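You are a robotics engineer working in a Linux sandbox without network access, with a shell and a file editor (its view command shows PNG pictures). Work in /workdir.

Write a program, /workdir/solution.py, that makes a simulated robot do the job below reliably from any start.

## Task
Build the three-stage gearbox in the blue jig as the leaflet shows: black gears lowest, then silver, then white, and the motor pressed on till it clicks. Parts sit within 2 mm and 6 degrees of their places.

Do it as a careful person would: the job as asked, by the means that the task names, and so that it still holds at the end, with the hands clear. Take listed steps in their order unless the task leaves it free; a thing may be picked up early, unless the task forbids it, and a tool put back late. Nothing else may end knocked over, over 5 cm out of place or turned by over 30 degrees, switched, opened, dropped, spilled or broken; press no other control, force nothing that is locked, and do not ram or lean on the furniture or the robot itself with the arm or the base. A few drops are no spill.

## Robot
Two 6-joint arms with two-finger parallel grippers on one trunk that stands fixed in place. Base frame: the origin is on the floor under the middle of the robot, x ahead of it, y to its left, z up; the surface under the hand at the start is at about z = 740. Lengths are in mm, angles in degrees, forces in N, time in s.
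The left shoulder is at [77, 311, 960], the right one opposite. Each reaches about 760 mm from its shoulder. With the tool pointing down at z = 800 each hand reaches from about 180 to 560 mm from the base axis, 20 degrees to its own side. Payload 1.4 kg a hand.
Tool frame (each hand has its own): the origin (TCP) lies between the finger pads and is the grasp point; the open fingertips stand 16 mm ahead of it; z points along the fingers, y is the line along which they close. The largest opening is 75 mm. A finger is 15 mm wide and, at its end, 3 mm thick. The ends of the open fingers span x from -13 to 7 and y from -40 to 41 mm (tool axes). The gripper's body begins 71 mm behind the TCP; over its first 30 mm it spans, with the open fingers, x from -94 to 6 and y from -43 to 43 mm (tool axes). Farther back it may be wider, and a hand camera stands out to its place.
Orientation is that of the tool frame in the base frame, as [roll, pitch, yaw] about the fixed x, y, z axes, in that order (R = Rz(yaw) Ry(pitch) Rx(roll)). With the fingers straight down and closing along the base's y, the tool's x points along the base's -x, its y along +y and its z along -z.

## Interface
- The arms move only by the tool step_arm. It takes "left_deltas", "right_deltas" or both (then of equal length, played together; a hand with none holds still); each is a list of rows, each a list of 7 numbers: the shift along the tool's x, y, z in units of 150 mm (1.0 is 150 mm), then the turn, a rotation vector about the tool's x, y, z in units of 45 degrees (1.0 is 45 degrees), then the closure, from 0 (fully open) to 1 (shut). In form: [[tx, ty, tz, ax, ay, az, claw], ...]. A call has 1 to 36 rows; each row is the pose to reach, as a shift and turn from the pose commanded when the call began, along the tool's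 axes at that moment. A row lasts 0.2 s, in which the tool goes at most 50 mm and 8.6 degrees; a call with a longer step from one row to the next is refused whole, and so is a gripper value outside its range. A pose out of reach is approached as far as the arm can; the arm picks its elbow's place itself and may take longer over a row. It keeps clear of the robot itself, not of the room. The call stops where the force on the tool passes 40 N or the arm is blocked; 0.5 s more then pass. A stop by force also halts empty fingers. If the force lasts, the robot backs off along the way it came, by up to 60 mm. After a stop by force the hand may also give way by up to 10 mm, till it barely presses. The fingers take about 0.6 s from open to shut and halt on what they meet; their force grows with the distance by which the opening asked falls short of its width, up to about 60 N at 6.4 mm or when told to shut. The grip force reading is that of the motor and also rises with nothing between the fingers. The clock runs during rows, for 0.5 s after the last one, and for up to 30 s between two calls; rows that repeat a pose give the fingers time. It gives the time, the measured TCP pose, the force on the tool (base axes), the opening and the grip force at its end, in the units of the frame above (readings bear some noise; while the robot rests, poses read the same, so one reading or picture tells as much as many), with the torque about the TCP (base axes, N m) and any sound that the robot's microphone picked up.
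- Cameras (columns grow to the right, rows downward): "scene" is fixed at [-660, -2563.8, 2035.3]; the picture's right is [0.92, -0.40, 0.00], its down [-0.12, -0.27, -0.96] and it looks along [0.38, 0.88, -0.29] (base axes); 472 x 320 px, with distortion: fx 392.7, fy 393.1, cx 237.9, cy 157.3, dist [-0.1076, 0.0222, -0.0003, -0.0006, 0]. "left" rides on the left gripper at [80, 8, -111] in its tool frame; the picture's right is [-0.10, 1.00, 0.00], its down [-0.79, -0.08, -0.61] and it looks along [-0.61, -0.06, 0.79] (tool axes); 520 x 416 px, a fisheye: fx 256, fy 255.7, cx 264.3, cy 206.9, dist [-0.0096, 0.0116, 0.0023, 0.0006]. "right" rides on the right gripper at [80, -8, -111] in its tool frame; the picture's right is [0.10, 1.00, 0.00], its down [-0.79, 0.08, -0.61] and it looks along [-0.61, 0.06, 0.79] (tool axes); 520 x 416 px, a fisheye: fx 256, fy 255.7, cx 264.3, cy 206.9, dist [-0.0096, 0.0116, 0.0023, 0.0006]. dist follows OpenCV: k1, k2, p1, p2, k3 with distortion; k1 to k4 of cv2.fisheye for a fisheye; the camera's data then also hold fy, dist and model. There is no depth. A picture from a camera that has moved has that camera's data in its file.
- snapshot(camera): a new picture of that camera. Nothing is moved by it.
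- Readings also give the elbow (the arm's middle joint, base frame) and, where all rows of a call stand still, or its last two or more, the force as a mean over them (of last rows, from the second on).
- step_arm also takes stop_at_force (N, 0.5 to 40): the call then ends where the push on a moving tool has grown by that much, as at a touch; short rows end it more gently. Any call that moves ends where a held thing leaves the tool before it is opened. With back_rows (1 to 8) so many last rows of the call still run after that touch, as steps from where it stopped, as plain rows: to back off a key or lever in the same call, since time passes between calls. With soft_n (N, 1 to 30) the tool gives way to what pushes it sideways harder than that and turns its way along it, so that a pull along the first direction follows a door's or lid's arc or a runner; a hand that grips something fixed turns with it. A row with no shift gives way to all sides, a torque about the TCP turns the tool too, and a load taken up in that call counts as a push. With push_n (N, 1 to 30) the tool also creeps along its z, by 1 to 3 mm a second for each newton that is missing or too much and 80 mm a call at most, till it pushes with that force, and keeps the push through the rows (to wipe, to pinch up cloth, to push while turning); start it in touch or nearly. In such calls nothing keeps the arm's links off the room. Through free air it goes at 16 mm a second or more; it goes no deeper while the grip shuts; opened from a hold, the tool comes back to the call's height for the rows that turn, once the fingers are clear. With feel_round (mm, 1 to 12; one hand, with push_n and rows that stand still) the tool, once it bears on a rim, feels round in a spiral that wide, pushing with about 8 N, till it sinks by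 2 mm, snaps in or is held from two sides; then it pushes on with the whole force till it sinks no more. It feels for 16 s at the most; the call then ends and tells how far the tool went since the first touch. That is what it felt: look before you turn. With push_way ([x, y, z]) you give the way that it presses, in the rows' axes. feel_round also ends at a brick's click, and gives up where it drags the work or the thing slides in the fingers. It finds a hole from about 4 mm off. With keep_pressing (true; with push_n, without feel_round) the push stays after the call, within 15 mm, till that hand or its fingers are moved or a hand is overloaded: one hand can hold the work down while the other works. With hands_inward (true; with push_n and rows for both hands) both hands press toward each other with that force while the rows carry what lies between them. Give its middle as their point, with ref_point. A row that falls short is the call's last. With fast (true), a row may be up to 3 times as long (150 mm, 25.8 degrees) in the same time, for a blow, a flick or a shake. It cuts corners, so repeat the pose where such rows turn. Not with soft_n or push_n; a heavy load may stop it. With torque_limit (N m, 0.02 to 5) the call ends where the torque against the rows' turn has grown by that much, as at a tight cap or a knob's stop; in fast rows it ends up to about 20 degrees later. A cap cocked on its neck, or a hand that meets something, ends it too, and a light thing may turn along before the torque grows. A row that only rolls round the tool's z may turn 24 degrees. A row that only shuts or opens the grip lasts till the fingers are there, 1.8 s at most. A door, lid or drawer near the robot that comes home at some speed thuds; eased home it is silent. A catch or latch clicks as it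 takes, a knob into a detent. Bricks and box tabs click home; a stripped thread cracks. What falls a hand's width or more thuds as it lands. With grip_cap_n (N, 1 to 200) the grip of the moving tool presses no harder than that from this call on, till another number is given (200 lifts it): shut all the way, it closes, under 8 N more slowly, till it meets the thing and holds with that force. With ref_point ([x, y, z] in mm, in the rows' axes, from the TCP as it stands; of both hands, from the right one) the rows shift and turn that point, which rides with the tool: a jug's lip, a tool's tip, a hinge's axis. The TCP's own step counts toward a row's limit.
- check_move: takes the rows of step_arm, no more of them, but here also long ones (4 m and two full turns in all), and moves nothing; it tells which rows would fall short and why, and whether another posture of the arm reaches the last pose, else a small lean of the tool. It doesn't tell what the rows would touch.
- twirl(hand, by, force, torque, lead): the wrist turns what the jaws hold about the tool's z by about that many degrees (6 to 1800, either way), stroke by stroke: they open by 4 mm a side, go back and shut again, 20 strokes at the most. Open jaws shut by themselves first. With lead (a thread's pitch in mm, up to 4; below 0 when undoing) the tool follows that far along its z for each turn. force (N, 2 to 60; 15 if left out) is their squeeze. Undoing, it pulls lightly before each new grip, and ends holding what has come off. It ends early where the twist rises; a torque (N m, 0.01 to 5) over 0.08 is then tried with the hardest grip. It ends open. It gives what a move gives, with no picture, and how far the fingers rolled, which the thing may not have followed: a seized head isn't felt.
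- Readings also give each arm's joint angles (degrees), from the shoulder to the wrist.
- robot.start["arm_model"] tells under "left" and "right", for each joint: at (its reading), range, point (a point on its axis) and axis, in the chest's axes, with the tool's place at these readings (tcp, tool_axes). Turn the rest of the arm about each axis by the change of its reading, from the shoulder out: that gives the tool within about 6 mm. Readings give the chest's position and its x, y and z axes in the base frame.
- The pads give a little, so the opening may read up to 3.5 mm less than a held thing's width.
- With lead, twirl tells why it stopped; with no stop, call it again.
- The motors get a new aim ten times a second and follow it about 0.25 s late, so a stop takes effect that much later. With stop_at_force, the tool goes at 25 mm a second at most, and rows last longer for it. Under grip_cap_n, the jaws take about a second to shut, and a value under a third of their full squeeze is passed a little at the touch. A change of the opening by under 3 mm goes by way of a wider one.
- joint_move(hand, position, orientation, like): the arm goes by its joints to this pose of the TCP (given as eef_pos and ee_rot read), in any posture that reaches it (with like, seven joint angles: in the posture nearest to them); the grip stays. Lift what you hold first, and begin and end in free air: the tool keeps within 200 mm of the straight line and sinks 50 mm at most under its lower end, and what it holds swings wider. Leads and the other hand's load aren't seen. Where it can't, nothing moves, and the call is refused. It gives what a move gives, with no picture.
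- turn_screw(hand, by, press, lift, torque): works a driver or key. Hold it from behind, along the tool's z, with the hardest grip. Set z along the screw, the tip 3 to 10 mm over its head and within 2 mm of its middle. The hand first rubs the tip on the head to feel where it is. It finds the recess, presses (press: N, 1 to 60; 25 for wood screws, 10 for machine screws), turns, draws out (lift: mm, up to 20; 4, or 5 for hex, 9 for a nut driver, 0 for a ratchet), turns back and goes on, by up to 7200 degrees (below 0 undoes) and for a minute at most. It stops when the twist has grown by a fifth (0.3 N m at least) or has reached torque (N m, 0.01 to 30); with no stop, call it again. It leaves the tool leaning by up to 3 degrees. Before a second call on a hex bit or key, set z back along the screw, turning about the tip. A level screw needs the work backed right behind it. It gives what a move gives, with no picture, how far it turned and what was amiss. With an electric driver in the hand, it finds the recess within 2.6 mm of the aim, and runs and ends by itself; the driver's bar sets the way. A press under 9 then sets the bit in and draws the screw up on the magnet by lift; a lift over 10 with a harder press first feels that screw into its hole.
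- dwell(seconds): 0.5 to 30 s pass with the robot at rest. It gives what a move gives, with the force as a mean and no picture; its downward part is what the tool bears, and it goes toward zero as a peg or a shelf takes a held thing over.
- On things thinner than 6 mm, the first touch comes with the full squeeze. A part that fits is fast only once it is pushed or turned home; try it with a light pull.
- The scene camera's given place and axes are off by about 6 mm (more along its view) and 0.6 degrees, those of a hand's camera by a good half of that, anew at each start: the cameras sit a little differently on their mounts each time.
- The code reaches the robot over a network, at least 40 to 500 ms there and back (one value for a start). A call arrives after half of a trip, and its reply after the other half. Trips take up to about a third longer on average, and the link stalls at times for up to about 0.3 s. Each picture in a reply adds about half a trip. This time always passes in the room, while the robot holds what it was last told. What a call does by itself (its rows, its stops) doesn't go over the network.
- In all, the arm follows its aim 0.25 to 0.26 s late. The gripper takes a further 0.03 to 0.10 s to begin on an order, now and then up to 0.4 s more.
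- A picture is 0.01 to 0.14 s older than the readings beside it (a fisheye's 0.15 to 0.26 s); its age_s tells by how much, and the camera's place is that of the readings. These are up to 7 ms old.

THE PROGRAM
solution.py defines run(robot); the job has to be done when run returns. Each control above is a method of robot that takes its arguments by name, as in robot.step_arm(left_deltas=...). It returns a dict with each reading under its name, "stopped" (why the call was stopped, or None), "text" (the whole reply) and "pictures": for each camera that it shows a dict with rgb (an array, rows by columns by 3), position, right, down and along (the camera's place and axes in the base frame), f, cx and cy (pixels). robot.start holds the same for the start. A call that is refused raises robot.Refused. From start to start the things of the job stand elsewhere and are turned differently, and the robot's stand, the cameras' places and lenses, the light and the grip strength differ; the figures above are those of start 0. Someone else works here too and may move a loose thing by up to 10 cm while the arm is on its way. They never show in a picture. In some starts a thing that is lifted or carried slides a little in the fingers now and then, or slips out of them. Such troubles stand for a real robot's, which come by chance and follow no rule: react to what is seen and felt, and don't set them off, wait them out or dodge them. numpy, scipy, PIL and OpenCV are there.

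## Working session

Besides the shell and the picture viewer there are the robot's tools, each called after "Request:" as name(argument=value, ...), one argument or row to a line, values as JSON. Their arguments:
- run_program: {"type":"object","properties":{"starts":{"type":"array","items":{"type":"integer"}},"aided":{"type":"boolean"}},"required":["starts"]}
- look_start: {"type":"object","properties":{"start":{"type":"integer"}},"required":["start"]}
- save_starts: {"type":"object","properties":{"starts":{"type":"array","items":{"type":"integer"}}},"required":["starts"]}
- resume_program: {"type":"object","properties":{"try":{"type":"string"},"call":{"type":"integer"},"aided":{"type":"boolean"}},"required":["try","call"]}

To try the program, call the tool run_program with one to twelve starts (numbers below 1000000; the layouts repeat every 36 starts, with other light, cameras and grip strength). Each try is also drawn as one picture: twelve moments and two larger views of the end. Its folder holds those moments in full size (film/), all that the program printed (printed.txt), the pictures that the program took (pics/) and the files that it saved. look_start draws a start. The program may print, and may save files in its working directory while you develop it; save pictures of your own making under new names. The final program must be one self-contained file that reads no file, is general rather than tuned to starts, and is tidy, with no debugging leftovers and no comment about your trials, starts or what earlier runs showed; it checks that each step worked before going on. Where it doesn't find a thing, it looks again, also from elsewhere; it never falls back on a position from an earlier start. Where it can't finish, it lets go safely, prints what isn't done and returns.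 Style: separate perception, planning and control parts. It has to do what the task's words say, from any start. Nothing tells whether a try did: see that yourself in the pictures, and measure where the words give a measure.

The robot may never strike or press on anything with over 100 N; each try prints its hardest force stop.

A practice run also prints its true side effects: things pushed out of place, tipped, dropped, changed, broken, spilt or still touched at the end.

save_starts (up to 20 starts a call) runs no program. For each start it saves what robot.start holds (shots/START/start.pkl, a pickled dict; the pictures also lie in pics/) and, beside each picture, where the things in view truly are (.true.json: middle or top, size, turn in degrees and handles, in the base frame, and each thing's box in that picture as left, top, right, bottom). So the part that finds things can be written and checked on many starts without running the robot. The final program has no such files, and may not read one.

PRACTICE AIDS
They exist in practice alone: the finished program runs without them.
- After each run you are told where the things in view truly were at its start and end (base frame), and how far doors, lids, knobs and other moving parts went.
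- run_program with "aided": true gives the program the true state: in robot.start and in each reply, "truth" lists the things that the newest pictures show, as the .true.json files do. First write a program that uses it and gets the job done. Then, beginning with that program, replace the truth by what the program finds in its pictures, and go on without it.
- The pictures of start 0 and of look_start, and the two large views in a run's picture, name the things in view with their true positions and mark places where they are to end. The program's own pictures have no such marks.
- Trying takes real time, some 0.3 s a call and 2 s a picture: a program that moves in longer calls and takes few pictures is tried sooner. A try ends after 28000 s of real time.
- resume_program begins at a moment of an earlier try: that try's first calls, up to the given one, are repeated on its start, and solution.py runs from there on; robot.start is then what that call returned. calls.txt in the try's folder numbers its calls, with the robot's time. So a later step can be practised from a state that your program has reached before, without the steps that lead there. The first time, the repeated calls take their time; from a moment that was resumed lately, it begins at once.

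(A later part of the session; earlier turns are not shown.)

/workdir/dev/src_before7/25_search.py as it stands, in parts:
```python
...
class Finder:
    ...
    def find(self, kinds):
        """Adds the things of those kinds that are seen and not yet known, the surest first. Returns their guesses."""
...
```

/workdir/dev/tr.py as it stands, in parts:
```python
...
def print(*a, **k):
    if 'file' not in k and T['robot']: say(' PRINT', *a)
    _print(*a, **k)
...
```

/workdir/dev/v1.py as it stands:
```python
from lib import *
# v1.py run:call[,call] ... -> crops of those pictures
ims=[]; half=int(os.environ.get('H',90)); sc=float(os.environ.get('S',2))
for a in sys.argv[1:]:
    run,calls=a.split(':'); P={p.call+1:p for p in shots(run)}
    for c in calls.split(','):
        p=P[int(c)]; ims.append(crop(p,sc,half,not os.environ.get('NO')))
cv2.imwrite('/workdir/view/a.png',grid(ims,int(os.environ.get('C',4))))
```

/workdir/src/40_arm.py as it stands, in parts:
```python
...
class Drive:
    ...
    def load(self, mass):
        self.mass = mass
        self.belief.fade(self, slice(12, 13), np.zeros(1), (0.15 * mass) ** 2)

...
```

View /workdir/view/a.png

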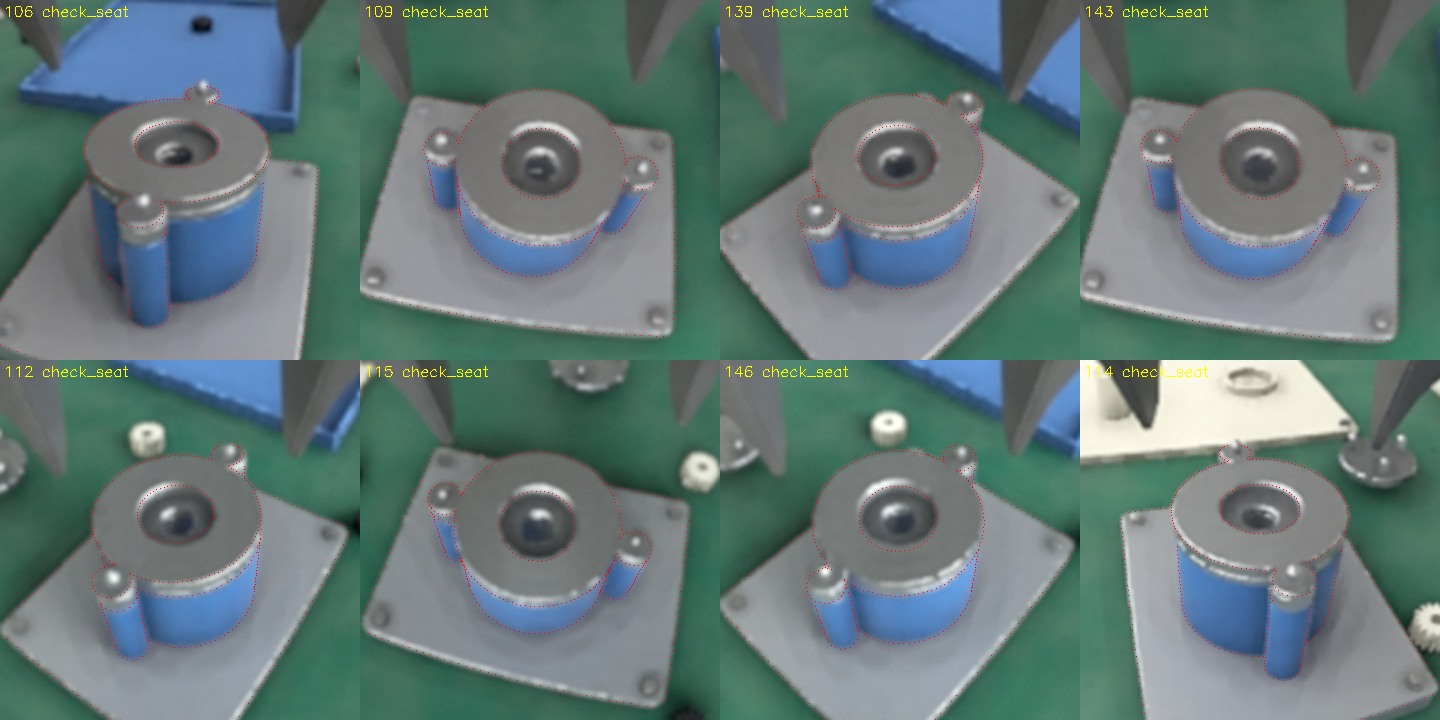

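```bash
cd /workdir; awk '$1>=177 && $1<=345' runs/026_start16/trace.txt | grep -vE "settle|see .* (jig|cover) |grip 66" | cut -c1-175 | head -90
```

```text
 179      see inspect planet 0.54/1  [ 374.4 -159.3  740. ] yaw -0.1 tilt 0.0 TRUE bl [375.0, -160.0] z740 yaw 45 tilt 0
 179   plan planet -1.09 [ 374.4 -159.3  740. ] yaw -0.1 tilt 0.0 left pitch 22 cost 1.8  
 182      see pick planet 0.54/10  [ 373.7 -160.   739.9] yaw 0.1 tilt 0.1 TRUE bl [375.0, -160.0] z740 yaw 45 tilt 0
 185     dip 14.2 -> 13.3 [ 371.07 -156.03  754.74] lack 0.03
 186     dip 7.0 -> 0.5 [ 371.22 -155.7   754.29] lack 0.03
 186     floor -2.6
 187     grip 8.5 -> 13.7 35N [ 371.21 -155.92  756.27]
 187     take planet tips -0.2
 191      see insert spindle 0.57/5  [475.5  49.1 752.1] yaw -0.4 tilt 1.3 TRUE ou [475.0, 49.0] z753 yaw 150 tilt 0
 191      see insert planet 0.71/7  [494.7  53.2 822.8] yaw -0.0 tilt 3.7 TRUE bl [494.0, 54.0] z824 yaw 76 tilt 1
 191    hover 9.5 [0. 0.] q [-30.  42.  64.  50.   1.  -2.]
 195      see hover spindle 0.55/2  [475.4  49.2 751.9] yaw -0.2 tilt 1.4 TRUE ou [475.0, 49.0] z753 yaw 150 tilt 0
 195      see hover planet 0.67/2  [493.9  48.  816.8] yaw -0.7 tilt 1.9 TRUE bl [493.0, 49.0] z818 yaw 75 tilt 2
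 196     dip 9.8 -> 6.8 [ 0.37 -0.24 -7.4  -0.86 -0.96  0.52] lack 0.03
 198     press 5 [ 3.05 -0.84  0.13 -1.31 -1.75  0.61] False
 201     grip 23.0 -> 23.6 0N [485.42  52.93 820.15]
 204      see check_seat spindle 0.59/3  [475.4  49.3 751.9] yaw -0.5 tilt 1.5 TRUE ou [475.0, 50.0] z753 yaw 151 tilt 0
 204    SEAT planet 0.66/5 [-1.88  1.07  0.9  -0.28 -1.63  0.02] [492.7  48.6 802.5] yaw -0.5 tilt 1.5 TRUE bl [491.0, 50.0] z804 yaw 75 tilt 0
 204 == STEP 5 black planet 2 clock 272 cpu 25 ['planet']
 204   plan planet -1.03 [380.1  16.  740. ] yaw 0.0 tilt 0.0 left pitch 15 cost 1.9  
 207      see inspect planet 0.58/0  [377.6  18.  740. ] yaw 0.0 tilt 0.0 TRUE bl [377.0, 18.0] z740 yaw 121 tilt 0
 207   plan planet -1.15 [377.6  18.  740. ] yaw 0.0 tilt 0.0 left pitch 15 cost 0.9  
 210      see pick planet 0.58/9  [377.1  17.6 740. ] yaw 0.1 tilt 0.0 TRUE bl [377.0, 18.0] z740 yaw 121 tilt 0
 213     dip 15.1 -> 13.5 [374.14  18.44 755.51] lack 0.03
 214     dip 7.0 -> 0.4 [374.2   18.48 755.1 ] lack 0.03
 214     floor -1.7
 215     grip 8.5 -> 13.3 35N [374.26  18.5  756.22]
 215     take planet tips -0.3
 219      see insert spindle 0.52/7  [475.2  49.2 751.9] yaw -0.4 tilt 1.6 TRUE ou [475.0, 50.0] z753 yaw 151 tilt 0
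 219      see insert planet 0.43/3 BAD [469.9  68.  825.4] yaw 120.0 tilt 1.7 TRUE bl [469.0, 69.0] z826 yaw 131 tilt 2
 219      see insert planet 0.41/2 BAD [469.9  68.  825.4] yaw 120.0 tilt 1.7 TRUE bl [469.0, 69.0] z826 yaw 131 tilt 2
 219  PRINT The black planet 2 is tried again: it is not seen in the hand.
 219  RECOVER {'regrip': False} True
 220     grip 8.5 -> 13.3 35N [467.19  69.67 842.  ]
 224      see insert spindle 0.48/3  [475.2  49.  751.9] yaw -0.3 tilt 1.6 TRUE ou [475.0, 50.0] z753 yaw 151 tilt 0
 224      see insert planet 0.36/3 BAD [467.6  63.5 823.9] yaw 119.6 tilt 1.6 TRUE bl [467.0, 64.0] z824 yaw 131 tilt 2
 224      see insert planet 0.35/3 BAD [467.6  63.5 823.9] yaw 119.6 tilt 1.6 TRUE bl [467.0, 64.0] z824 yaw 131 tilt 2
 224  PRINT The black planet 2 is tried again: it is not seen in the hand.
 224  RECOVER {'regrip': True} True
 225     grip 8.5 -> 13.3 35N [464.91  65.29 840.51]
 229      see set_down planet 0.58/1  [340.4 119.2 762.9] yaw 119.3 tilt 9.9 TRUE bl [340.0, 122.0] z764 yaw 131 tilt 0
 231     dip 11.8 -> 6.5 [332.06 123.01 757.19] lack 0.03
 232     grip 29.0 -> 28.2 0N [332.06 123.01 757.19]
 233   plan planet -1.15 [338.1 119.2 740. ] yaw 120.0 tilt 0.0 left pitch 15 cost 0.9  
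 236      see inspect planet 0.56/1  [338.4 119.7 740. ] yaw 0.0 tilt 0.0 TRUE bl [337.0, 122.0] z740 yaw 132 tilt 0
 236   plan planet -1.05 [338.4 119.7 740. ] yaw 0.0 tilt 0.0 left pitch 15 cost 0.9  
 239      see pick planet 0.50/2  [338.6 119.9 740. ] yaw 0.2 tilt 0.1 TRUE bl [337.0, 122.0] z740 yaw 132 tilt 0
 241     dip 12.7 -> 10.1 [336.78 121.05 756.53] lack 0.03
 242     dip 7.0 -> 0.1 [336.36 119.88 756.4 ] lack 0.03
 242     floor -0.4
 243     grip 8.5 -> 13.7 34N [336.4  119.86 756.67]
 243     take planet tips 0.0
 247      see insert spindle 0.59/1  [475.2  49.1 751.8] yaw -0.3 tilt 1.6 TRUE ou [475.0, 50.0] z753 yaw 151 tilt 0
 247      see insert planet 0.38/2 BAD [468.7  61.8 825.4] yaw 119.5 tilt 1.5 TRUE bl [468.0, 63.0] z826 yaw 131 tilt 1
 247      see insert planet 0.42/1 BAD [468.7  61.8 825.4] yaw 119.5 tilt 1.5 TRUE bl [468.0, 63.0] z826 yaw 131 tilt 1
 247  PRINT The black planet 2 is tried again: it is not seen in the hand.
 247  RECOVER {'regrip': False} True
 248     grip 8.5 -> 13.7 34N [467.3   62.69 842.37]
 252      see insert spindle 0.55/4  [475.1  49.  751.8] yaw -0.3 tilt 1.6 TRUE ou [475.0, 50.0] z753 yaw 151 tilt 0
 252      see insert planet 0.37/3 BAD [467.4  62.6 824.5] yaw 119.6 tilt 1.8 TRUE bl [467.0, 63.0] z825 yaw 131 tilt 2
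 252      see insert planet 0.34/3 BAD [467.4  62.6 824.5] yaw 119.6 tilt 1.8 TRUE bl [467.0, 63.0] z825 yaw 131 tilt 2
 252  PRINT The black planet 2 is tried again: it is not seen in the hand.
 252  RECOVER {'regrip': True} True
 253     grip 8.5 -> 13.7 34N [466.09  63.43 841.45]
 257      see set_down planet 0.61/1  [379.  119.6 763.4] yaw 119.1 tilt 9.7 TRUE bl [377.0, 121.0] z765 yaw 131 tilt 0
 259     dip 9.9 -> 5.2 [373.57 122.87 757.27] lack 0.03
 260     grip 29.0 -> 28.5 0N [373.57 122.87 757.27]
 261   plan planet -1.05 [378.3 119.9 740. ] yaw 120.0 tilt 0.0 left pitch 15 cost 0.9  
 264      see inspect planet 0.53/0  [376.8 120.2 740. ] yaw 0.0 tilt 0.0 TRUE bl [377.0, 122.0] z740 yaw 132 tilt 0
 264   plan planet -1.05 [376.8 120.2 740. ] yaw 0.0 tilt 0.0 left pitch 15 cost 0.9  
 267      see pick planet 0.54/0  [376.8 120.2 740. ] yaw 0.1 tilt 0.0 TRUE bl [377.0, 122.0] z740 yaw 132 tilt 0
 269     dip 13.2 -> 10.4 [374.57 120.51 756.71] lack 0.03
 270     dip 7.0 -> 0.3 [374.3  120.36 756.43] lack 0.03
 270     floor -0.4
 271     grip 8.5 -> 13.5 34N [374.34 120.35 756.65]
 271     take planet tips -0.2
 275      see insert spindle 0.63/1  [475.2  48.9 751.8] yaw -0.4 tilt 1.6 TRUE ou [475.0, 50.0] z753 yaw 151 tilt 0
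 275      see insert planet 0.45/3 BAD [468.9  62.6 824.3] yaw 119.7 tilt 1.8 TRUE bl [469.0, 63.0] z825 yaw 132 tilt 2
 275      see insert planet 0.49/2  [469.7  62.2 823.6] yaw 119.4 tilt 4.5 TRUE bl [469.0, 63.0] z825 yaw 132 tilt 2
 275    hover 9.5 [0. 0.] q [-31.  45.  59.  61.   1.  -2.]
 279      see hover spindle 0.62/2  [475.1  48.9 751.8] yaw -0.4 tilt 1.6 TRUE ou [475.0, 50.0] z753 yaw 151 tilt 0
 279      see hover planet 0.34/1 BAD [468.6  61.9 814.2] yaw 119.8 tilt 1.5 TRUE bl [468.0, 63.0] z815 yaw 132 tilt 1
 279      see hover planet 0.53/7  [468.8  62.  820.7] yaw 119.4 tilt 7.7 TRUE bl [468.0, 63.0] z815 yaw 132 tilt 1
 286     dip 10.7 -> 0.5 [ -1.84   1.44 -14.75  -3.26  -4.87   0.81] lack 0.03
 288     press 5 [ -2.67  -0.03 -15.01  -3.25  -4.86   0.67] False
 289    hover 9.5 [0. 0.] q [-30.  42.  65.  54.   1.  -2.]
 294      see hover spindle 0.59/3  [475.1  48.8 751.8] yaw 0.6 tilt 1.6 TRUE ou [476.0, 50.0] z753 yaw 149 tilt 0
 294      see hover planet 0.42/4 BAD [468.8  62.5 816.1] yaw 118.9 tilt 1.5 TRUE bl [468.0, 64.0] z810 yaw 132 tilt 8
 294      see hover planet 0.56/3  [468.7  62.6 817.3] yaw 116.7 tilt 7.6 TRUE bl [468.0, 64.0] z810 yaw 132 tilt 8
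 301     dip 9.7 -> 6.5 [ 1.04 -1.19 -7.74 -3.77 -5.41  2.56] lack 0.03
```

```bash
cd /workdir; grep -E "SEAT planet|see (insert|hover) planet|PRINT|STEP|GONE" runs/026_start11/trace.txt | sed -n '4,34p' | cut -c1-170; H=45 S=4 python3 dev/v1.py 026_start16:191,219,247,279 026_start17:536,542,645,649 026_start11:443,446,449,397
```

```text
 183 == STEP 4 black planet 1 clock 321 cpu 21 ['planet']
 236      see insert planet 0.36/1 BAD [440.5 -98.8 823.1] yaw 0.4 tilt 1.3 TRUE bl [441.0, -96.0] z823 yaw 163 tilt 1
 236      see insert planet 0.38/0 BAD [440.5 -98.8 823.1] yaw 0.4 tilt 1.3 TRUE bl [441.0, -96.0] z823 yaw 163 tilt 1
 236  PRINT The black planet 1 is tried again: it is not seen in the hand.
 241      see insert planet 0.51/2  [ 442.3 -102.4  821.8] yaw -1.0 tilt 8.3 TRUE bl [442.0, -101.0] z824 yaw 162 tilt 1
 244      see hover planet 0.41/1 BAD [ 443.6 -101.   815.4] yaw -0.6 tilt 1.1 TRUE bl [442.0, -100.0] z816 yaw 162 tilt 7
 244      see hover planet 0.43/1 BAD [ 443.6 -101.   815.4] yaw -0.6 tilt 1.1 TRUE bl [442.0, -100.0] z816 yaw 162 tilt 7
 244  PRINT The black planet 1 is tried again: it is not seen in the hand.
 267      see insert planet 0.43/5 BAD [ 443.4 -103.4  822.1] yaw -0.8 tilt 1.4 TRUE bl [443.0, -101.0] z822 yaw 163 tilt 1
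 267      see insert planet 0.49/3  [ 442.  -104.3  819. ] yaw -0.3 tilt 8.4 TRUE bl [443.0, -101.0] z822 yaw 163 tilt 1
 272      see hover planet 0.52/1  [ 443.5 -101.7  816.2] yaw -1.0 tilt 9.4 TRUE bl [445.0, -99.0] z820 yaw 162 tilt 2
 282    SEAT planet 0.63/11 [-1.19 -0.39 -0.66 -0.12 -1.9   0.  ] [ 443.1 -101.8  802.8] yaw 1.5 tilt 1.5 TRUE bl [441.0, -100.0] z804 yaw 162 tilt 0
 282 == STEP 5 black planet 2 clock 476 cpu 30 ['planet']
 323  PRINT The black planet 2 is tried again: it is not to be found.
 384      see insert planet 0.41/5 BAD [416.8 -86.8 822. ] yaw 121.8 tilt 1.8 TRUE bl [415.0, -85.0] z822 yaw 25 tilt 2
 384      see insert planet 0.61/1  [416.5 -87.  820.5] yaw 121.9 tilt 7.9 TRUE bl [415.0, -85.0] z822 yaw 25 tilt 2
 387      see hover planet 0.52/1  [420.1 -87.1 814.8] yaw 121.4 tilt 1.3 TRUE bl [418.0, -86.0] z817 yaw 24 tilt 5
 397    SEAT planet 0.57/29 [-1.92 -0.51 -0.29 -3.65 -4.33  0.22] [417.7 -89.  803.4] yaw 125.6 tilt 1.5 TRUE bl [416.0, -87.0] z804 yaw 24 tilt 0
 400    SEAT planet 0.50/18 [-1.29 -1.3   0.39  0.81 -4.31  0.07] [417.7 -89.1 803.4] yaw 125.6 tilt 1.5 TRUE bl [416.0, -87.0] z804 yaw 24 tilt 0
 403    SEAT planet 0.51/4 [-0.66  0.49 -0.45  1.09 -1.48  0.  ] [417.6 -89.1 803.4] yaw 125.6 tilt 1.5 TRUE bl [416.0, -87.0] z804 yaw 24 tilt 0
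 403 == STEP 6 black planet 3 clock 673 cpu 43 []
 418      see insert planet 0.64/4  [ 418.9 -116.2  823.6] yaw -114.4 tilt 4.1 TRUE bl [419.0, -114.0] z824 yaw -23 tilt 2
 421      see hover planet 0.63/1  [ 421.5 -116.2  817.1] yaw -114.1 tilt 2.2 TRUE bl [421.0, -114.0] z817 yaw -22 tilt 1
 431      see hover planet 0.72/2  [ 423.1 -115.8  818.8] yaw -114.2 tilt 2.4 TRUE bl [423.0, -114.0] z819 yaw -22 tilt 2
 443    SEAT planet 0.36/inf [-1.61  1.4  -1.75  6.89 -0.75 -0.32] [ 419.8 -116.4  803.4] yaw -114.8 tilt 1.5 TRUE bl [417.0, -114.0] z804 yaw -26 tilt 0
 446    SEAT planet 0.35/inf [-1.5   0.95 -1.01  0.43 -5.02 -0.1 ] [ 419.7 -116.5  803.4] yaw -114.8 tilt 1.5 TRUE bl [417.0, -114.0] z804 yaw -26 tilt 0
 449    SEAT planet 0.53/14 [-1.53  0.97 -1.57  0.37 -1.23 -0.14] [ 419.7 -116.5  803.4] yaw -114.8 tilt 1.5 TRUE bl [417.0, -114.0] z804 yaw -26 tilt 0
 449  PRINT The black planet 3 is tried again: it has not gone home.
 463   GONE planet [ 418.22 -115.52  806.56] TRUE bl [417.0, -114.0] z804 yaw -26 tilt 0
 545  PRINT The black planet 3 is tried again: it is not to be found.
 585  PRINT The black planet 3 is tried again: it is not to be found.
```

View /workdir/view/a.png

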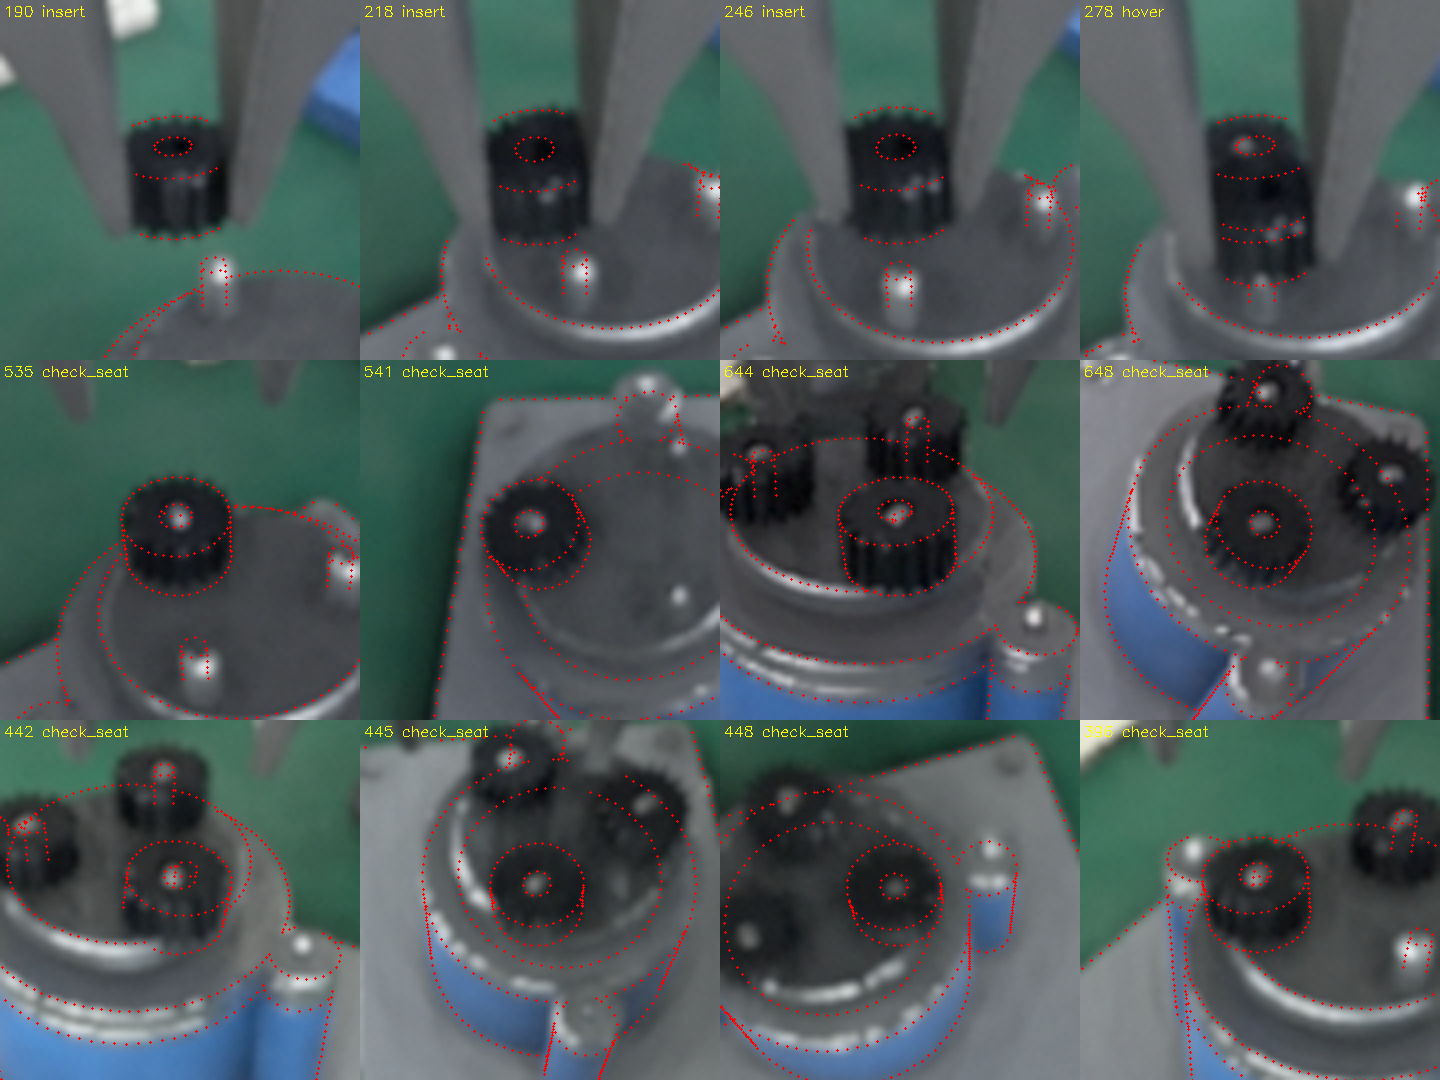

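```bash
cd /workdir; echo "--- 2 motor"; sed -n '/STEP 18/,$p' runs/026_start2/trace.txt | grep -vE "see .* (jig|carrier) " | cut -c1-230 | head -34; echo "--- 18 motor"; sed -n '/STEP 18/,$p' runs/026_start18/trace.txt | cut -c1-170 | head -9; echo "--- 5 ring"; sed -n '/STEP 12/,$p' runs/026_start5/trace.txt | grep -E "SEAT|PRINT|HEARD|plan|press|GONE" | cut -c1-190 | head -22
```

```text
--- 2 motor
 752 == STEP 18 motor clock 1270 cpu 67 []
 752   plan motor 0.00 [528.9 255.7 749.3] yaw 120.0 tilt 25.0 left pitch 18 cost 7.6  
 756      see inspect motor 0.73/0  [531.1 257.2 750.7] yaw 125.3 tilt 22.0 TRUE ge [542.0, 264.0] z735 yaw 126 tilt 22
 756   plan motor -0.32 [531.1 257.2 750.7] yaw 125.3 tilt 22.0 left pitch 17 cost 5.9  
 757      settle 0.21 in 0 [-0.13 -0.19 -0.42 -0.06 -0.2   0.16] [-0.13 -0.19 -0.42 -0.06 -0.2   0.16]
 759      see pick motor 0.73/1  [530.9 257.1 750.8] yaw 125.3 tilt 22.1 TRUE ge [542.0, 264.0] z735 yaw 126 tilt 22
 759      settle 0.43 in 0 [-1.22 -0.21 -2.62  0.08  0.23  0.12] [-1.22 -0.21 -2.62  0.08  0.23  0.12]
 760     dip 10.6 -> 10.8  lack 0.22
 761     grip 31.5 -> 37.1 50N [540.36 265.12 793.71]
 761     take motor tips 26.3
 766      see insert white ring 0.73/17 
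 766      see insert motor 0.78/0  [467.7 -99.5 858.1] yaw 89.0 tilt 3.5 TRUE ge [469.0, -102.0] z857 yaw 90 tilt 3
 766    hover 7 [0. 0.] q [-45.  51.  37.  59.  -5. -13.]
 770      settle 0.67 in 3 [ 1.7  -0.16  1.1  -0.23 -0.55  0.17] [ 0.67 -0.23  0.43 -0.39 -0.22  0.17]
 772      see hover white ring 0.69/3 
 772      see hover motor 0.72/0  [475.3 -97.2 844.8] yaw 89.4 tilt 1.8 TRUE ge [475.0, -99.0] z845 yaw 90 tilt 2
 777      settle 0.37 in 5 [-0.14 -1.28  0.63 -0.35 -0.23  0.06] [-0.39 -0.01 -0.23 -0.06 -0.14  0.09]
 778     dip 9.2 -> 6.2 [ 0.21 -0.07 -4.95 -0.32 -0.28  0.17] lack 0.22
 780     press 5 [ 0.08 -0.36 -1.93 -0.53 -0.5   0.14] False
 782     press 6 [ 0.66  0.8  -1.99 -0.47 -0.43  0.26] False
 783   HEARD snap
 784     press 12 [-0.9   0.49 -1.67 -0.53 -0.29  0.1 ] True
 785   STOP [-44.56  51.84  41.6   54.07  -6.39 -11.99]  | 
 785  PRINT The motor is tried again: a move fell short.
 785  RECOVER {'regrip': False} False
 786     grip 46.0 -> 46.2 0N [471.37 -95.72 880.18]
 787   plan motor -0.32 [475.4 -98.4 836.1] yaw 89.3 tilt 2.3 right pitch 13 cost 1.1  
 788   STOP [-44.6   61.14   5.39  75.95  -6.29 -11.98]  | 
 788  PRINT The motor is tried again: a move fell short.
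 788  RECOVER {'regrip': False} False
 789     grip 52.0 -> 51.5 0N [ 193.27 -590.01  975.19]
 789   plan motor -0.32 [475.4 -98.4 836.1] yaw 89.3 tilt 2.3 right pitch 13 cost 1.1  
 793      see inspect motor 0.78/3  [ 473.2 -100.1  837.6] yaw 88.3 tilt 0.6 TRUE ge [474.0, -100.0] z836 yaw 91 tilt 0
 793   plan motor -0.32 [ 473.2 -100.1  837.6] yaw 88.3 tilt 0.6 right pitch 14 cost 0.1  
--- 18 motor
 767 == STEP 18 motor clock 1419 cpu 79 []
 767   plan motor -0.34 [631.4 242.9 740. ] yaw 90.0 tilt 0.0 left pitch 42 cost 10.0  
 771      see inspect motor 0.50/0  [583.9 269.1 765.6] yaw 35.9 tilt 40.2 TRUE ge [623.0, 246.0] z746 yaw -88 tilt 0
 771   plan motor -0.33 [583.9 269.1 765.6] yaw 35.9 tilt 40.2 left pitch 22 cost 23.1 RELAY [ 420. -320.  740.] yaw 10.0 tilt 0.0 
 773      settle 2.13 in 0 [ 1.67  1.37  0.2   0.29 -0.32  0.26] [ 1.67  1.37  0.2   0.29 -0.32  0.26]
 775      see pick motor 0.40/7 BAD [583.9 269.1 765.6] yaw 35.9 tilt 40.2 TRUE ge [623.0, 246.0] z746 yaw -88 tilt 0
 775  PRINT The motor is tried again: it is not under the hand.
 775  RECOVER {'regrip': False} False
 776     grip 52.0 -> 52.4 0N [601.56 259.5  813.24]
--- 5 ring
 678   plan silver ring 0.22 [ 475.3 -587.   740. ] yaw 30.0 tilt 0.0 right pitch 15 cost 1.6  
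 681   plan silver ring 0.25 [ 478.2 -586.   739.5] yaw 27.3 tilt 1.1 right pitch 16 cost 0.6  
 712    SEAT silver ring 0.84/42 [ 0.56  0.14 -1.01  0.3  -2.7   0.72] [ 524.1 -102.1  814.3] yaw 89.6 tilt 1.3 TRUE si [526.0, -100.0] z814 yaw -90 tilt 0
 715    SEAT silver ring 0.86/48 [ 0.35  0.05 -0.32  0.35 -3.26 -0.69] [ 524.1 -102.1  814.3] yaw 89.6 tilt 1.3 TRUE si [526.0, -100.0] z814 yaw -90 tilt 0
 718    SEAT silver ring 0.80/32 [ 0.79  0.29 -0.72 -0.39 -2.38 -0.95] [ 524.1 -102.1  814.3] yaw 89.6 tilt 1.3 TRUE si [526.0, -100.0] z814 yaw -90 tilt 0
 718  PRINT The silver ring is tried again: it has not gone home.
 720   plan silver ring 0.25 [ 524.4 -102.1  814. ] yaw 88.9 tilt 2.0 right pitch 17 cost 1.6  
 723   plan silver ring 0.25 [ 523.8 -101.2  813.2] yaw 90.4 tilt 1.1 right pitch 16 cost 0.6  
 754    SEAT silver ring 0.81/28 [ 0.05  0.28 -0.96  0.54 -2.04 -0.7 ] [ 524.  -102.3  814.4] yaw 89.5 tilt 1.3 TRUE si [525.0, -100.0] z814 yaw -90 tilt 0
 757    SEAT silver ring 0.84/36 [-0.24  0.21 -0.27  0.37 -2.73 -0.76] [ 524.  -102.3  814.4] yaw 89.5 tilt 1.3 TRUE si [525.0, -100.0] z814 yaw -90 tilt 0
 760    SEAT silver ring 0.74/13 [-0.16  0.69 -0.29  0.82  1.1  -0.06] [ 524.  -102.3  814.4] yaw 89.5 tilt 1.3 TRUE si [525.0, -100.0] z814 yaw -90 tilt 0
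 760  PRINT The silver ring is tried again: it has not gone home.
 762   plan silver ring 0.25 [ 523.7 -102.1  814.2] yaw 88.8 tilt 1.5 right pitch 16 cost 1.6  
 765   plan silver ring 0.25 [ 523.  -100.9  814.1] yaw 90.1 tilt 0.7 right pitch 16 cost 0.6  
 773  PRINT The silver ring is tried again: stopped in row 2 (right hand): the held thing left the tool; the commanded pose is now the measured one.
 822  PRINT The silver ring is tried again: it is not to be found.
 861   plan silver ring 0.14 [717.9 629.3 740. ] yaw 135.0 tilt 0.0 left pitch 66 cost 109.7  RAKE
 875   GONE silver ring [717.92 629.31 750.15] TRUE si [525.0, -100.0] z814 yaw -90 tilt 0
 875  PRINT The silver ring is tried again: no grasp reaches the silver ring.
 916   plan silver ring 0.62 [595.8 623.4 740. ] yaw 30.0 tilt 0.0 left pitch 36 cost 8.1 RELAY [ 420. -200.  740.] yaw -80.0 tilt 0.0 
 919   plan silver ring 0.00 [579.6 585.6 777.5] yaw 9.1 tilt 59.2 left pitch 37 cost 41.1  
 929  PRINT The silver ring is tried again: the fingers did not close on it.
```

```bash
cd /workdir; python3 - <<'E'
import pickle,numpy as np
st,log,notes=pickle.load(open('runs/026_start2/rec.pkl','rb'))
for i in (784,787):
    t=log[i][2]['text']; j=t.find('out of reach'); print(i,t[max(0,j-30):j+330].replace('\n',' '))
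for run,(a,b) in (('026_start5',(765,776)),):
    st,log,notes=pickle.load(open(f'runs/{run}/rec.pkl','rb'))
    for i in range(a,b):
        r=log[i][2]; print(i,log[i][0],r.get('right_eef_pos'),r.get('right_gripper_width'),r.get('right_finger_force'),r.get('stopped'))
E
awk '$1>=765 && $1<=776' runs/026_start5/trace.txt | cut -c1-170; echo; grep -n -B7 -A6 "left the tool" runs/026_start18/trace.txt | cut -c1-170 | head -24;  H=130 S=1.4 python3 dev/v1.py 026_start18:771,775 026_start5:765,779,875,919
```

```text
784 1.6, 141.2, 1125.3] left hand out of reach, approached as far as the arm can: row 1 (row 1: the arm can't take that pose from this posture; short by 0.0 mm and 3.0 degrees) right_eef_pos: [198.0, -596.5, 980.6] right_ee_rot: [-179.8, -0.4, 115.0] right_force: [0.1, -0.3, -0.1] right_mean force: [0.04, 0.39, 0.01] right_wrist_torque: [0.03, 0.02, 0.0] right_g
787 8.1, 122.6, 1087.1] left hand out of reach, approached as far as the arm can: row 1 (row 1: the arm can't take that pose from this posture; short by 14.0 mm and 1.0 degrees) right_eef_pos: [198.0, -596.5, 980.6] right_ee_rot: [-179.8, -0.3, 115.0] right_force: [-0.2, 0.4, -0.2] right_wrist_torque: [0.01, 0.04, 0.03] right_gripper_width: 65.6 right_finger_for
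765 step_arm [524.7, -96.8, 847.4] 72.0 0.0 None
766 dwell [524.9, -97.1, 847.5] 72.0 0.0 None
767 snapshot None None None None
768 step_arm [524.7, -96.7, 847.4] 72.0 0.0 None
769 step_arm [523.8, -97.8, 841.0] 72.0 0.1 None
770 step_arm [523.8, -97.8, 841.1] 56.7 47.4 None
771 step_arm [525.1, -97.9, 873.1] 48.8 0.1 None
772 step_arm [525.0, -97.7, 872.6] 51.9 0.0 stopped in row 2 (right hand): the held thing left the tool; the commanded pose is now the measured one
773 step_arm [524.9, -97.6, 872.6] 51.9 0.1 None
774 step_arm [524.8, -97.4, 872.6] 58.0 0.1 None
775 step_arm [522.1, -98.4, 901.7] 58.0 0.0 None
 765      see inspect silver ring 0.81/0  [ 523.  -100.9  814.1] yaw 90.1 tilt 0.7 TRUE si [525.0, -100.0] z814 yaw -90 tilt 0
 765   plan silver ring 0.25 [ 523.  -100.9  814.1] yaw 90.1 tilt 0.7 right pitch 16 cost 0.6  
 766      settle 1.15 in 0 [ 0.7   1.34  2.54  0.12 -0.34  0.07] [ 0.7   1.34  2.54  0.12 -0.34  0.07]
 768      see pick silver ring 0.80/3  [ 523.  -101.1  814. ] yaw 89.9 tilt 0.7 TRUE si [525.0, -100.0] z814 yaw -90 tilt 0
 769      settle 0.43 in 1 [ 0.02  0.98  0.18  0.13 -0.02 -0.07] [ 0.2   0.4   0.35 -0.29 -0.16 -1.14]
 770     dip 7.6 -> 6.2  lack 0.05
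 771     grip 51.5 -> 56.7 47N [ 522.07 -103.28  836.8 ]
 771     take silver ring tips 6.0
 773   STOP [ 22.41  50.02  43.42  68.87  -7.7  -16.71] d in row 2 (right hand): the held thing left the tool; the commanded pose is now the measured one | 
 773  PRINT The silver ring is tried again: stopped in row 2 (right hand): the held thing left the tool; the commanded pose is now the measured one.
 773  RECOVER {'regrip': False} True
 774     grip 51.5 -> 51.9 0N [ -0.5   -0.5  -30.74  -0.69   1.78  -0.4 ]
 775     grip 58.0 -> 58.0 0N [ 522.8  -103.11  868.05]

472- 580      settle 1.88 in 0 [ 0.99  1.5  -0.18  0.26 -0.22  0.03] [ 0.99  1.5  -0.18  0.26 -0.22  0.03]
473- 582      see pick carrier 0.78/2  [376.5 -35.1 740.1] yaw 51.6 tilt 0.3 TRUE pl [376.0, -37.0] z740 yaw -39 tilt 0
474- 583      settle 0.32 in 1 [-0.27  1.12 -2.34  0.08  0.08 -0.24] [ 0.   -0.36 -0.42 -0.27 -0.13  0.93]
475- 584     dip 8.4 -> 8.0  lack 0.31
476- 585     grip 36.5 -> 41.4 33N [376.12 -36.88 763.6 ]
477- 585     take carrier tips 6.6
478- 587   STOP [ 40.53  34.09  88.44  39.94  -5.61 -18.67] an, tilt: [-18.1, 61.1]
479:stopped in row 1 (right hand): the held thing left the tool; the commanded pose is now the measured one | 
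480: 587  PRINT The carrier for the white stage is tried again: stopped in row 1 (right hand): the held thing left the tool; the commanded pose is now the measured one.
481- 587  RECOVER {'regrip': False} True
482- 588     grip 36.5 -> 36.4 0N [376.52 -37.18 796.15]
483- 589     grip 43.0 -> 43.3 0N [376.52 -37.18 796.15]
484- 593   plan carrier 0.00 [374.6 -35.5 740. ] yaw 0.0 tilt 0.0 right pitch 15 cost 1.3  
485- 596      see inspect carrier 0.78/0  [374.5 -35.  740.2] yaw 46.9 tilt 0.2 TRUE pl [375.0, -37.0] z740 yaw -42 tilt 0
486- 596   plan carrier 0.00 [374.5 -35.  740.2] yaw 46.9 tilt 0.2 right pitch 15 cost 0.4  
```

View /workdir/view/a.png

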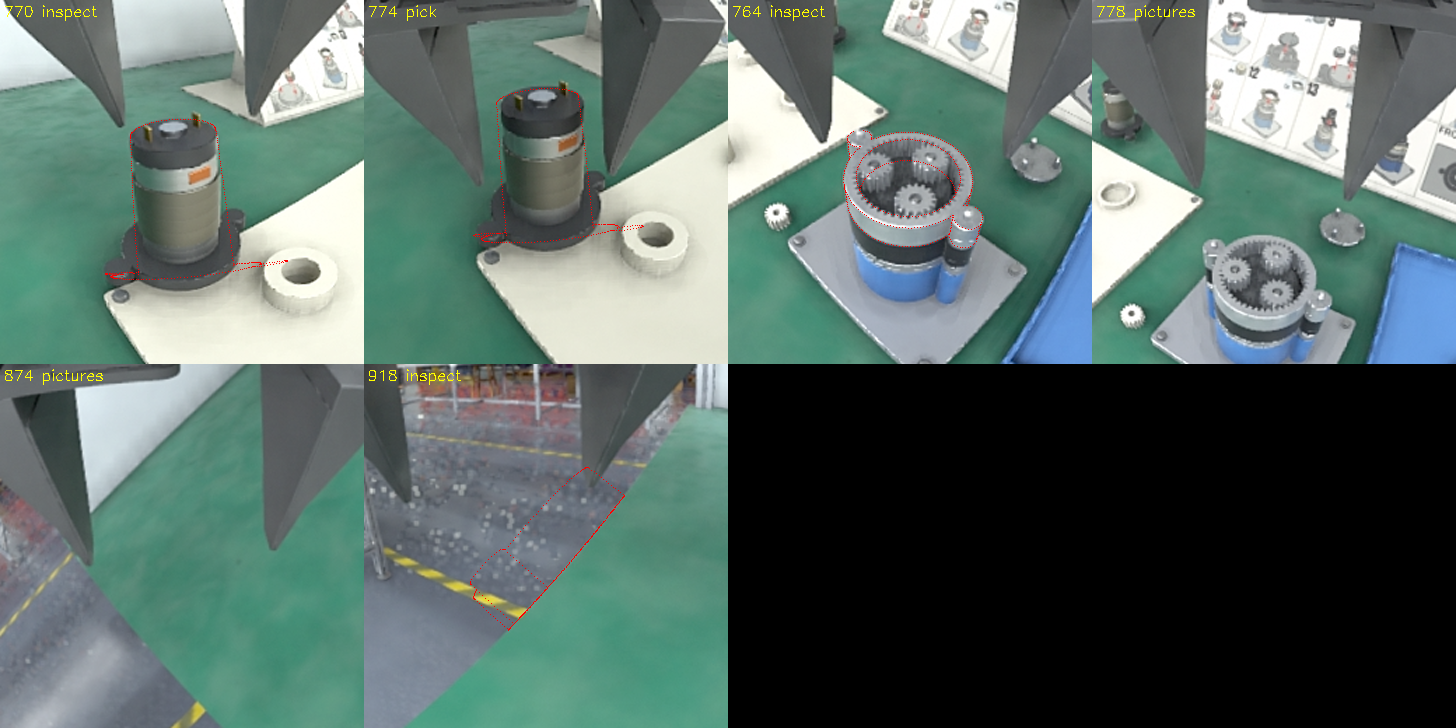

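```bash
cd /workdir; python3 - <<'E'
import pickle,numpy as np
np.set_printoptions(precision=1,suppress=True,linewidth=200)
st,log,notes=pickle.load(open('runs/026_start2/rec.pkl','rb'))
for i in range(777,788):
    k,r=log[i][1],log[i][2]; d=np.array(k.get('left_deltas',[[0]*7]))
    print(i,len(d),d[-1][:6]*np.repeat([150,45],3),'t',r.get('clock'),r.get('left_eef_pos'),r.get('left_ee_rot'),r.get('left_force'),r.get('left_joint angles'),r.get('stopped'),r.get('heard'))
t=log[782][2]['text']; print(t[:700]); print('...',t[-300:]); print([k for k in log[782][2]])
E
```

```text
777 7 [ 7.7  1.3  8.6 -0.2  1.1  0.1] t 1321.7 [473.1, -94.3, 885.3] [-178.4, 33.1, 149.8] [-10.0, 9.2, -5.6] [44.5, 51.2, 0.0, 55.9, 40.3, 96.2, 12.0] None None
778 6 [40.1  5.1 21.9 -1.3  6.8  0.9] t 1323.6 [472.6, -93.6, 881.3] [-178.6, 32.6, 149.7] [-6.6, 7.2, 2.6] [44.5, 51.8, 0.0, 55.6, 40.6, 96.2, 12.0] None None
779 2 [-37.3  -4.3 -27.2   1.2  -6.6  -0.8] t 1324.7 [473.5, -94.3, 882.8] [-178.4, 32.9, 149.8] [1.8, -1.3, -1.2] [44.5, 51.6, 0.0, 55.6, 40.4, 96.2, 12.0] None None
780 6 [48.   6.7 27.3 -1.5  8.   0.9] t 1326.5 [472.9, -94.0, 880.8] [-178.6, 32.7, 149.6] [-1.5, 0.7, 4.2] [44.6, 51.8, 0.0, 55.7, 40.4, 96.2, 12.0] None None
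781 2 [-44.   -5.4 -33.3   1.5  -8.1  -0.9] t 1327.6 [472.8, -95.3, 882.9] [-178.4, 33.0, 149.7] [5.5, -6.3, -0.8] [44.6, 51.6, 0.0, 55.6, 40.2, 96.2, 12.0] None None
782 6 [88.5 12.3 39.6 -2.7 15.   1.8] t 1329.6 [471.9, -94.4, 878.8] [-178.8, 32.5, 149.4] [-7.1, 6.5, 8.5] [44.7, 52.0, 0.0, 55.6, 40.5, 96.3, 11.9] None snap
783 3 [-74.2  -8.2 -60.    2.6 -14.7  -1.6] t 1330.9 [474.6, -94.8, 882.5] [-178.6, 33.1, 149.8] [-6.3, 5.7, -3.3] [44.5, 51.8, 0.0, 55.3, 40.3, 96.4, 12.0] None None
784 2 [-0. -0. -0.  0. -0.  0.] t 1332.9 [474.2, -94.7, 882.1] [-178.6, 33.0, 149.7] [0.0, -0.5, -0.5] [44.6, 51.8, 0.0, 55.4, 40.3, 96.4, 12.0] None None
785 2 [-0. -0. -0. -0. -0.  0.] t 1333.9 [474.2, -94.7, 882.1] [-178.6, 33.0, 149.7] [0.2, 0.1, 0.1] [44.6, 51.8, 0.0, 55.4, 40.3, 96.4, 12.0] None None
786 9 [-19.    0.2 -29.3  -0.    0.    0. ] t 1336.5 [480.6, -101.6, 932.2] [-178.7, 32.9, 149.6] [-1.3, 1.7, -0.6] [44.6, 57.8, 0.0, 32.7, 57.1, 96.4, 12.0] None None
787 32 [ 461.9  450.9 -376.1  -28.7   23.8  -92.7] t 1337.7 [489.9, -111.2, 971.0] [-177.0, 37.8, 150.5] [-4.7, 5.2, 0.9] [44.6, 61.1, 0.0, 19.2, 62.2, 96.3, 12.0] None None
clock: 1329.6
left_eef_pos: [471.9, -94.4, 878.8]
left_ee_rot: [-178.8, 32.5, 149.4]
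left_force: [-7.1, 6.5, 8.5]
left_mean force: [-7.03, 7.48, 8.8]
left_wrist_torque: [-0.14, -0.26, -0.02]
left_gripper_width: 37.1
left_finger_force: 49.3
left_joint angles: [44.7, 52.0, 0.0, 55.6, 40.5, 96.3, 11.9]
left_elbow: [222.2, 140.8, 1122.5]
right_eef_pos: [198.0, -596.4, 980.6]
right_ee_rot: [-179.8, -0.4, 115.0]
right_force: [-0.7, 0.5, 0.0]
right_mean force: [-0.35, 0.49, 0.13]
right_wrist_torque: [0.01, 0.05, 0.01]
right_gripper_width: 65.6
right_finger_force: 0.1
right_joint angles: [-65.0, 22.4, 0.0, 77.6, 80.4, 90.2, 0.1]
right_elbow: [112.9, -411.8, 1203.9]
left joints allow a turn about the
... _finger_force: 0.1
right_joint angles: [-65.0, 22.4, 0.0, 77.6, 80.4, 90.2, 0.1]
right_elbow: [112.9, -411.8, 1203.9]
left joints allow a turn about the tool's z of: [130.0, -100.0]
chest position: [-0.2, -0.2, 960.0]
chest axes: [[1.0, 0.0, 0.0002], [0.0, 1.0, 0.0], [-0.0002, 0.0, 1.0]]
heard: snap
['stopped', 'text', 'clock', 'left_eef_pos', 'left_ee_rot', 'left_force', 'left_mean force', 'left_wrist_torque', 'left_gripper_width', 'left_finger_force', 'left_joint angles', 'left_elbow', 'right_eef_pos', 'right_ee_rot', 'right_force', 'right_mean force', 'right_wrist_torque', 'right_gripper_width', 'right_finger_force', 'right_joint angles', 'right_elbow', "left joints allow a turn about the tool's z of", 'chest position', 'chest axes', 'heard', 'truth', 'pictures']
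```

```bash
cd /workdir; sed -n '/STEP 11/,/STEP 12/p' runs/026_start5/trace.txt | grep -vE "settle|see .* (jig|carrier|ring) " | cut -c1-150 | head -24; echo; sed -n '/STEP 4/,/STEP 6/p' runs/026_start11/trace.txt | grep -E "plan|GONE|SURVEY|PRINT" | grep -v see| cut -c1-150 | head -20; grep -B4 "not under" runs/026_start2/trace.txt | cut -c1-150; echo; grep -h "floor" runs/026_start*/trace.txt | awk '{printf "%s ",$3}'; echo; grep -c GONE runs/026_start*/trace.txt | tr '\n' ' '
```

```text
 584 == STEP 11 silver planet 3 clock 1107 cpu 65 []
 584   plan planet 0.38 [ 763.9 -326.   740. ] yaw 0.0 tilt 0.0 right pitch 51 cost 22.0 RELAY [380.  80. 740.] yaw 50.0 tilt 0.0 
 588      see inspect planet 0.82/2  [ 765.2 -323.9  740. ] yaw 0.1 tilt 0.1 TRUE si [768.0, -326.0] z740 yaw -167 tilt 0
 588   plan planet 0.29 [ 765.2 -323.9  740. ] yaw 0.1 tilt 0.1 right pitch 51 cost 23.8 RELAY [380.  80. 740.] yaw 50.0 tilt 0.0 
 591      see pick planet 0.82/3  [ 765.2 -324.3  739.9] yaw -0.2 tilt 0.1 TRUE si [768.0, -326.0] z740 yaw -167 tilt 0
 594     dip 11.1 -> 4.0 [ 758.63 -325.41  758.23] lack -0.11
 595     dip 7.0 -> -4.2 [ 760.71 -325.62  762.45] lack -0.11
 595  PRINT The silver planet 3 is tried again: the fingers have met something.
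 595  RECOVER {'regrip': False} False
 596     grip 29.0 -> 28.7 0N [ 760.71 -325.62  762.45]
 601   plan planet 0.28 [ 764.2 -325.9  740. ] yaw 0.0 tilt 0.0 right pitch 51 cost 22.5 RELAY [380.  80. 740.] yaw 50.0 tilt 0.0 
 604      see inspect planet 0.89/0  [ 765.8 -327.2  740. ] yaw 0.0 tilt 0.0 TRUE si [768.0, -326.0] z740 yaw -167 tilt 0
 604   plan planet 0.29 [ 765.8 -327.2  740. ] yaw 0.0 tilt 0.0 right pitch 51 cost 25.2 RELAY [380.  80. 740.] yaw 50.0 tilt 0.0 
 607      see pick planet 0.69/1  [ 766.3 -327.   740. ] yaw -0.1 tilt 0.0 TRUE si [768.0, -326.0] z740 yaw -167 tilt 0
 609     dip 17.8 -> 5.0 [ 762.12 -327.96  763.95] lack -0.11
 610     dip 7.0 -> 0.8 [ 761.74 -328.13  763.12] lack -0.11
 610  PRINT The silver planet 3 is tried again: the fingers have met something.
 610  RECOVER {'regrip': False} False
 611     grip 29.0 -> 28.7 0N [ 761.74 -328.13  763.12]
 616   plan planet 0.28 [ 764.  -325.8  740. ] yaw 0.0 tilt 0.0 right pitch 51 cost 22.2 RELAY [380.  80. 740.] yaw 50.0 tilt 0.0 
 620      see inspect planet 0.86/2  [ 768.5 -327.2  740.1] yaw 0.1 tilt 0.0 TRUE si [768.0, -326.0] z740 yaw -167 tilt 0
 620   plan planet 0.26 [ 768.5 -327.2  740.1] yaw 0.1 tilt 0.0 right pitch 57 cost 104.2  RAKE
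 622     grip 0.0 -> 0.1 46N [ 766.37 -330.11  798.  ]
 624     dip 20.5 -> 14.9 [ 767.49 -329.93  759.81] lack -0.11

 183 == STEP 4 black planet 1 clock 321 cpu 21 ['planet']
 183  SURVEY
 222   plan planet -0.96 [ 460.4 -581.5  740. ] yaw 0.0 tilt 0.0 right pitch 8 cost 1.9  
 226   plan planet -1.26 [ 458.3 -582.6  740. ] yaw -0.0 tilt 0.0 right pitch 8 cost 0.9  
 232     take planet tips 0.1
 253   plan planet -1.26 [ 337.2 -160.5  740. ] yaw 0.0 tilt 0.0 right pitch 15 cost 0.9  
 256   plan planet -0.90 [ 335.2 -161.7  740. ] yaw -0.0 tilt 0.0 right pitch 15 cost 0.9  
 263     take planet tips -0.2
 282    SEAT planet 0.63/11 [-1.19 -0.39 -0.66 -0.12 -1.9   0.  ] [ 443.1 -101.8  802.8] yaw 1.5 tilt 1.5 TRUE bl [441.0, -100.0] z804 yaw 162 tilt 0
 282 == STEP 5 black planet 2 clock 476 cpu 30 ['planet']
 282   plan planet 0.07 [ 446.8 -395.3  744. ] yaw 0.0 tilt 0.0 right pitch 8 cost 1.9  
 285  SURVEY
 323  PRINT The black planet 2 is tried again: it is not to be found.
 323  SURVEY
 363   plan planet -0.99 [ 541.4 -553.8  740. ] yaw 0.0 tilt 0.0 right pitch 15 cost 1.9  
 368   plan planet -1.11 [ 542.2 -558.4  740. ] yaw 0.1 tilt 0.0 right pitch 15 cost 0.9  
 380     take planet tips 0.2
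 397    SEAT planet 0.57/29 [-1.92 -0.51 -0.29 -3.65 -4.33  0.22] [417.7 -89.  803.4] yaw 125.6 tilt 1.5 TRUE bl [416.0, -87.0] z804 yaw 24 tilt 0
 400    SEAT planet 0.50/18 [-1.29 -1.3   0.39  0.81 -4.31  0.07] [417.7 -89.1 803.4] yaw 125.6 tilt 1.5 TRUE bl [416.0, -87.0] z804 yaw 24 tilt 0
 403    SEAT planet 0.51/4 [-0.66  0.49 -0.45  1.09 -1.48  0.  ] [417.6 -89.1 803.4] yaw 125.6 tilt 1.5 TRUE bl [416.0, -87.0] z804 yaw 24 tilt 0
 279      see inspect planet 0.70/1  [568.2 -52.5 740. ] yaw -0.0 tilt 0.0 TRUE bl [568.0, -55.0] z740 yaw -127 tilt 0
 279   plan planet -0.94 [568.2 -52.5 740. ] yaw -0.0 tilt 0.0 right pitch 22 cost 1.7  
 280      settle 1.09 in 0 [ 1.09  0.02  0.02  0.17 -0.11 -0.2 ] [ 1.09  0.02  0.02  0.17 -0.11 -0.2 ]
 282      see pick planet 0.16/13 BAD [568.2 -52.5 740. ] yaw -0.0 tilt 0.0 TRUE bl [568.0, -55.0] z740 yaw -127 tilt 0
 282  PRINT The black planet 2 is tried again: it is not under the hand.

-1.8 -0.4 -0.1 0.4 0.3 -0.3 -0.4 -0.2 -1.2 -0.1 -1.5 -1.8 -2.3 -0.0 -0.2 -2.8 -2.6 -1.7 -0.4 -0.4 -1.1 -1.3 -1.7 -1.7 -1.7 0.4 -0.2 -4.1 -1.4 -0.4 -0.3 -0.8 -0.6 -0.7 -1.3 -0.3 -1.1 -1.1 -1.1 0.7 -0.1 -0.2 -0.2 -0.2 0.3 -1.2 -0.4 -0.9 -1.8 -3.3 -0.8 -0.6 -0.5 -0.2 -0.2 -0.0 
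runs/026_start0/trace.txt:0 runs/026_start10/trace.txt:0 runs/026_start11/trace.txt:2 runs/026_start13/trace.txt:0 runs/026_start14/trace.txt:0 runs/026_start16/trace.txt:1 runs/026_start17/trace.txt:3 runs/026_start18/trace.txt:2 runs/026_start2/trace.txt:1 runs/026_start22/trace.txt:0 runs/026_start5/trace.txt:1 runs/026_start9/trace.txt:0 
```

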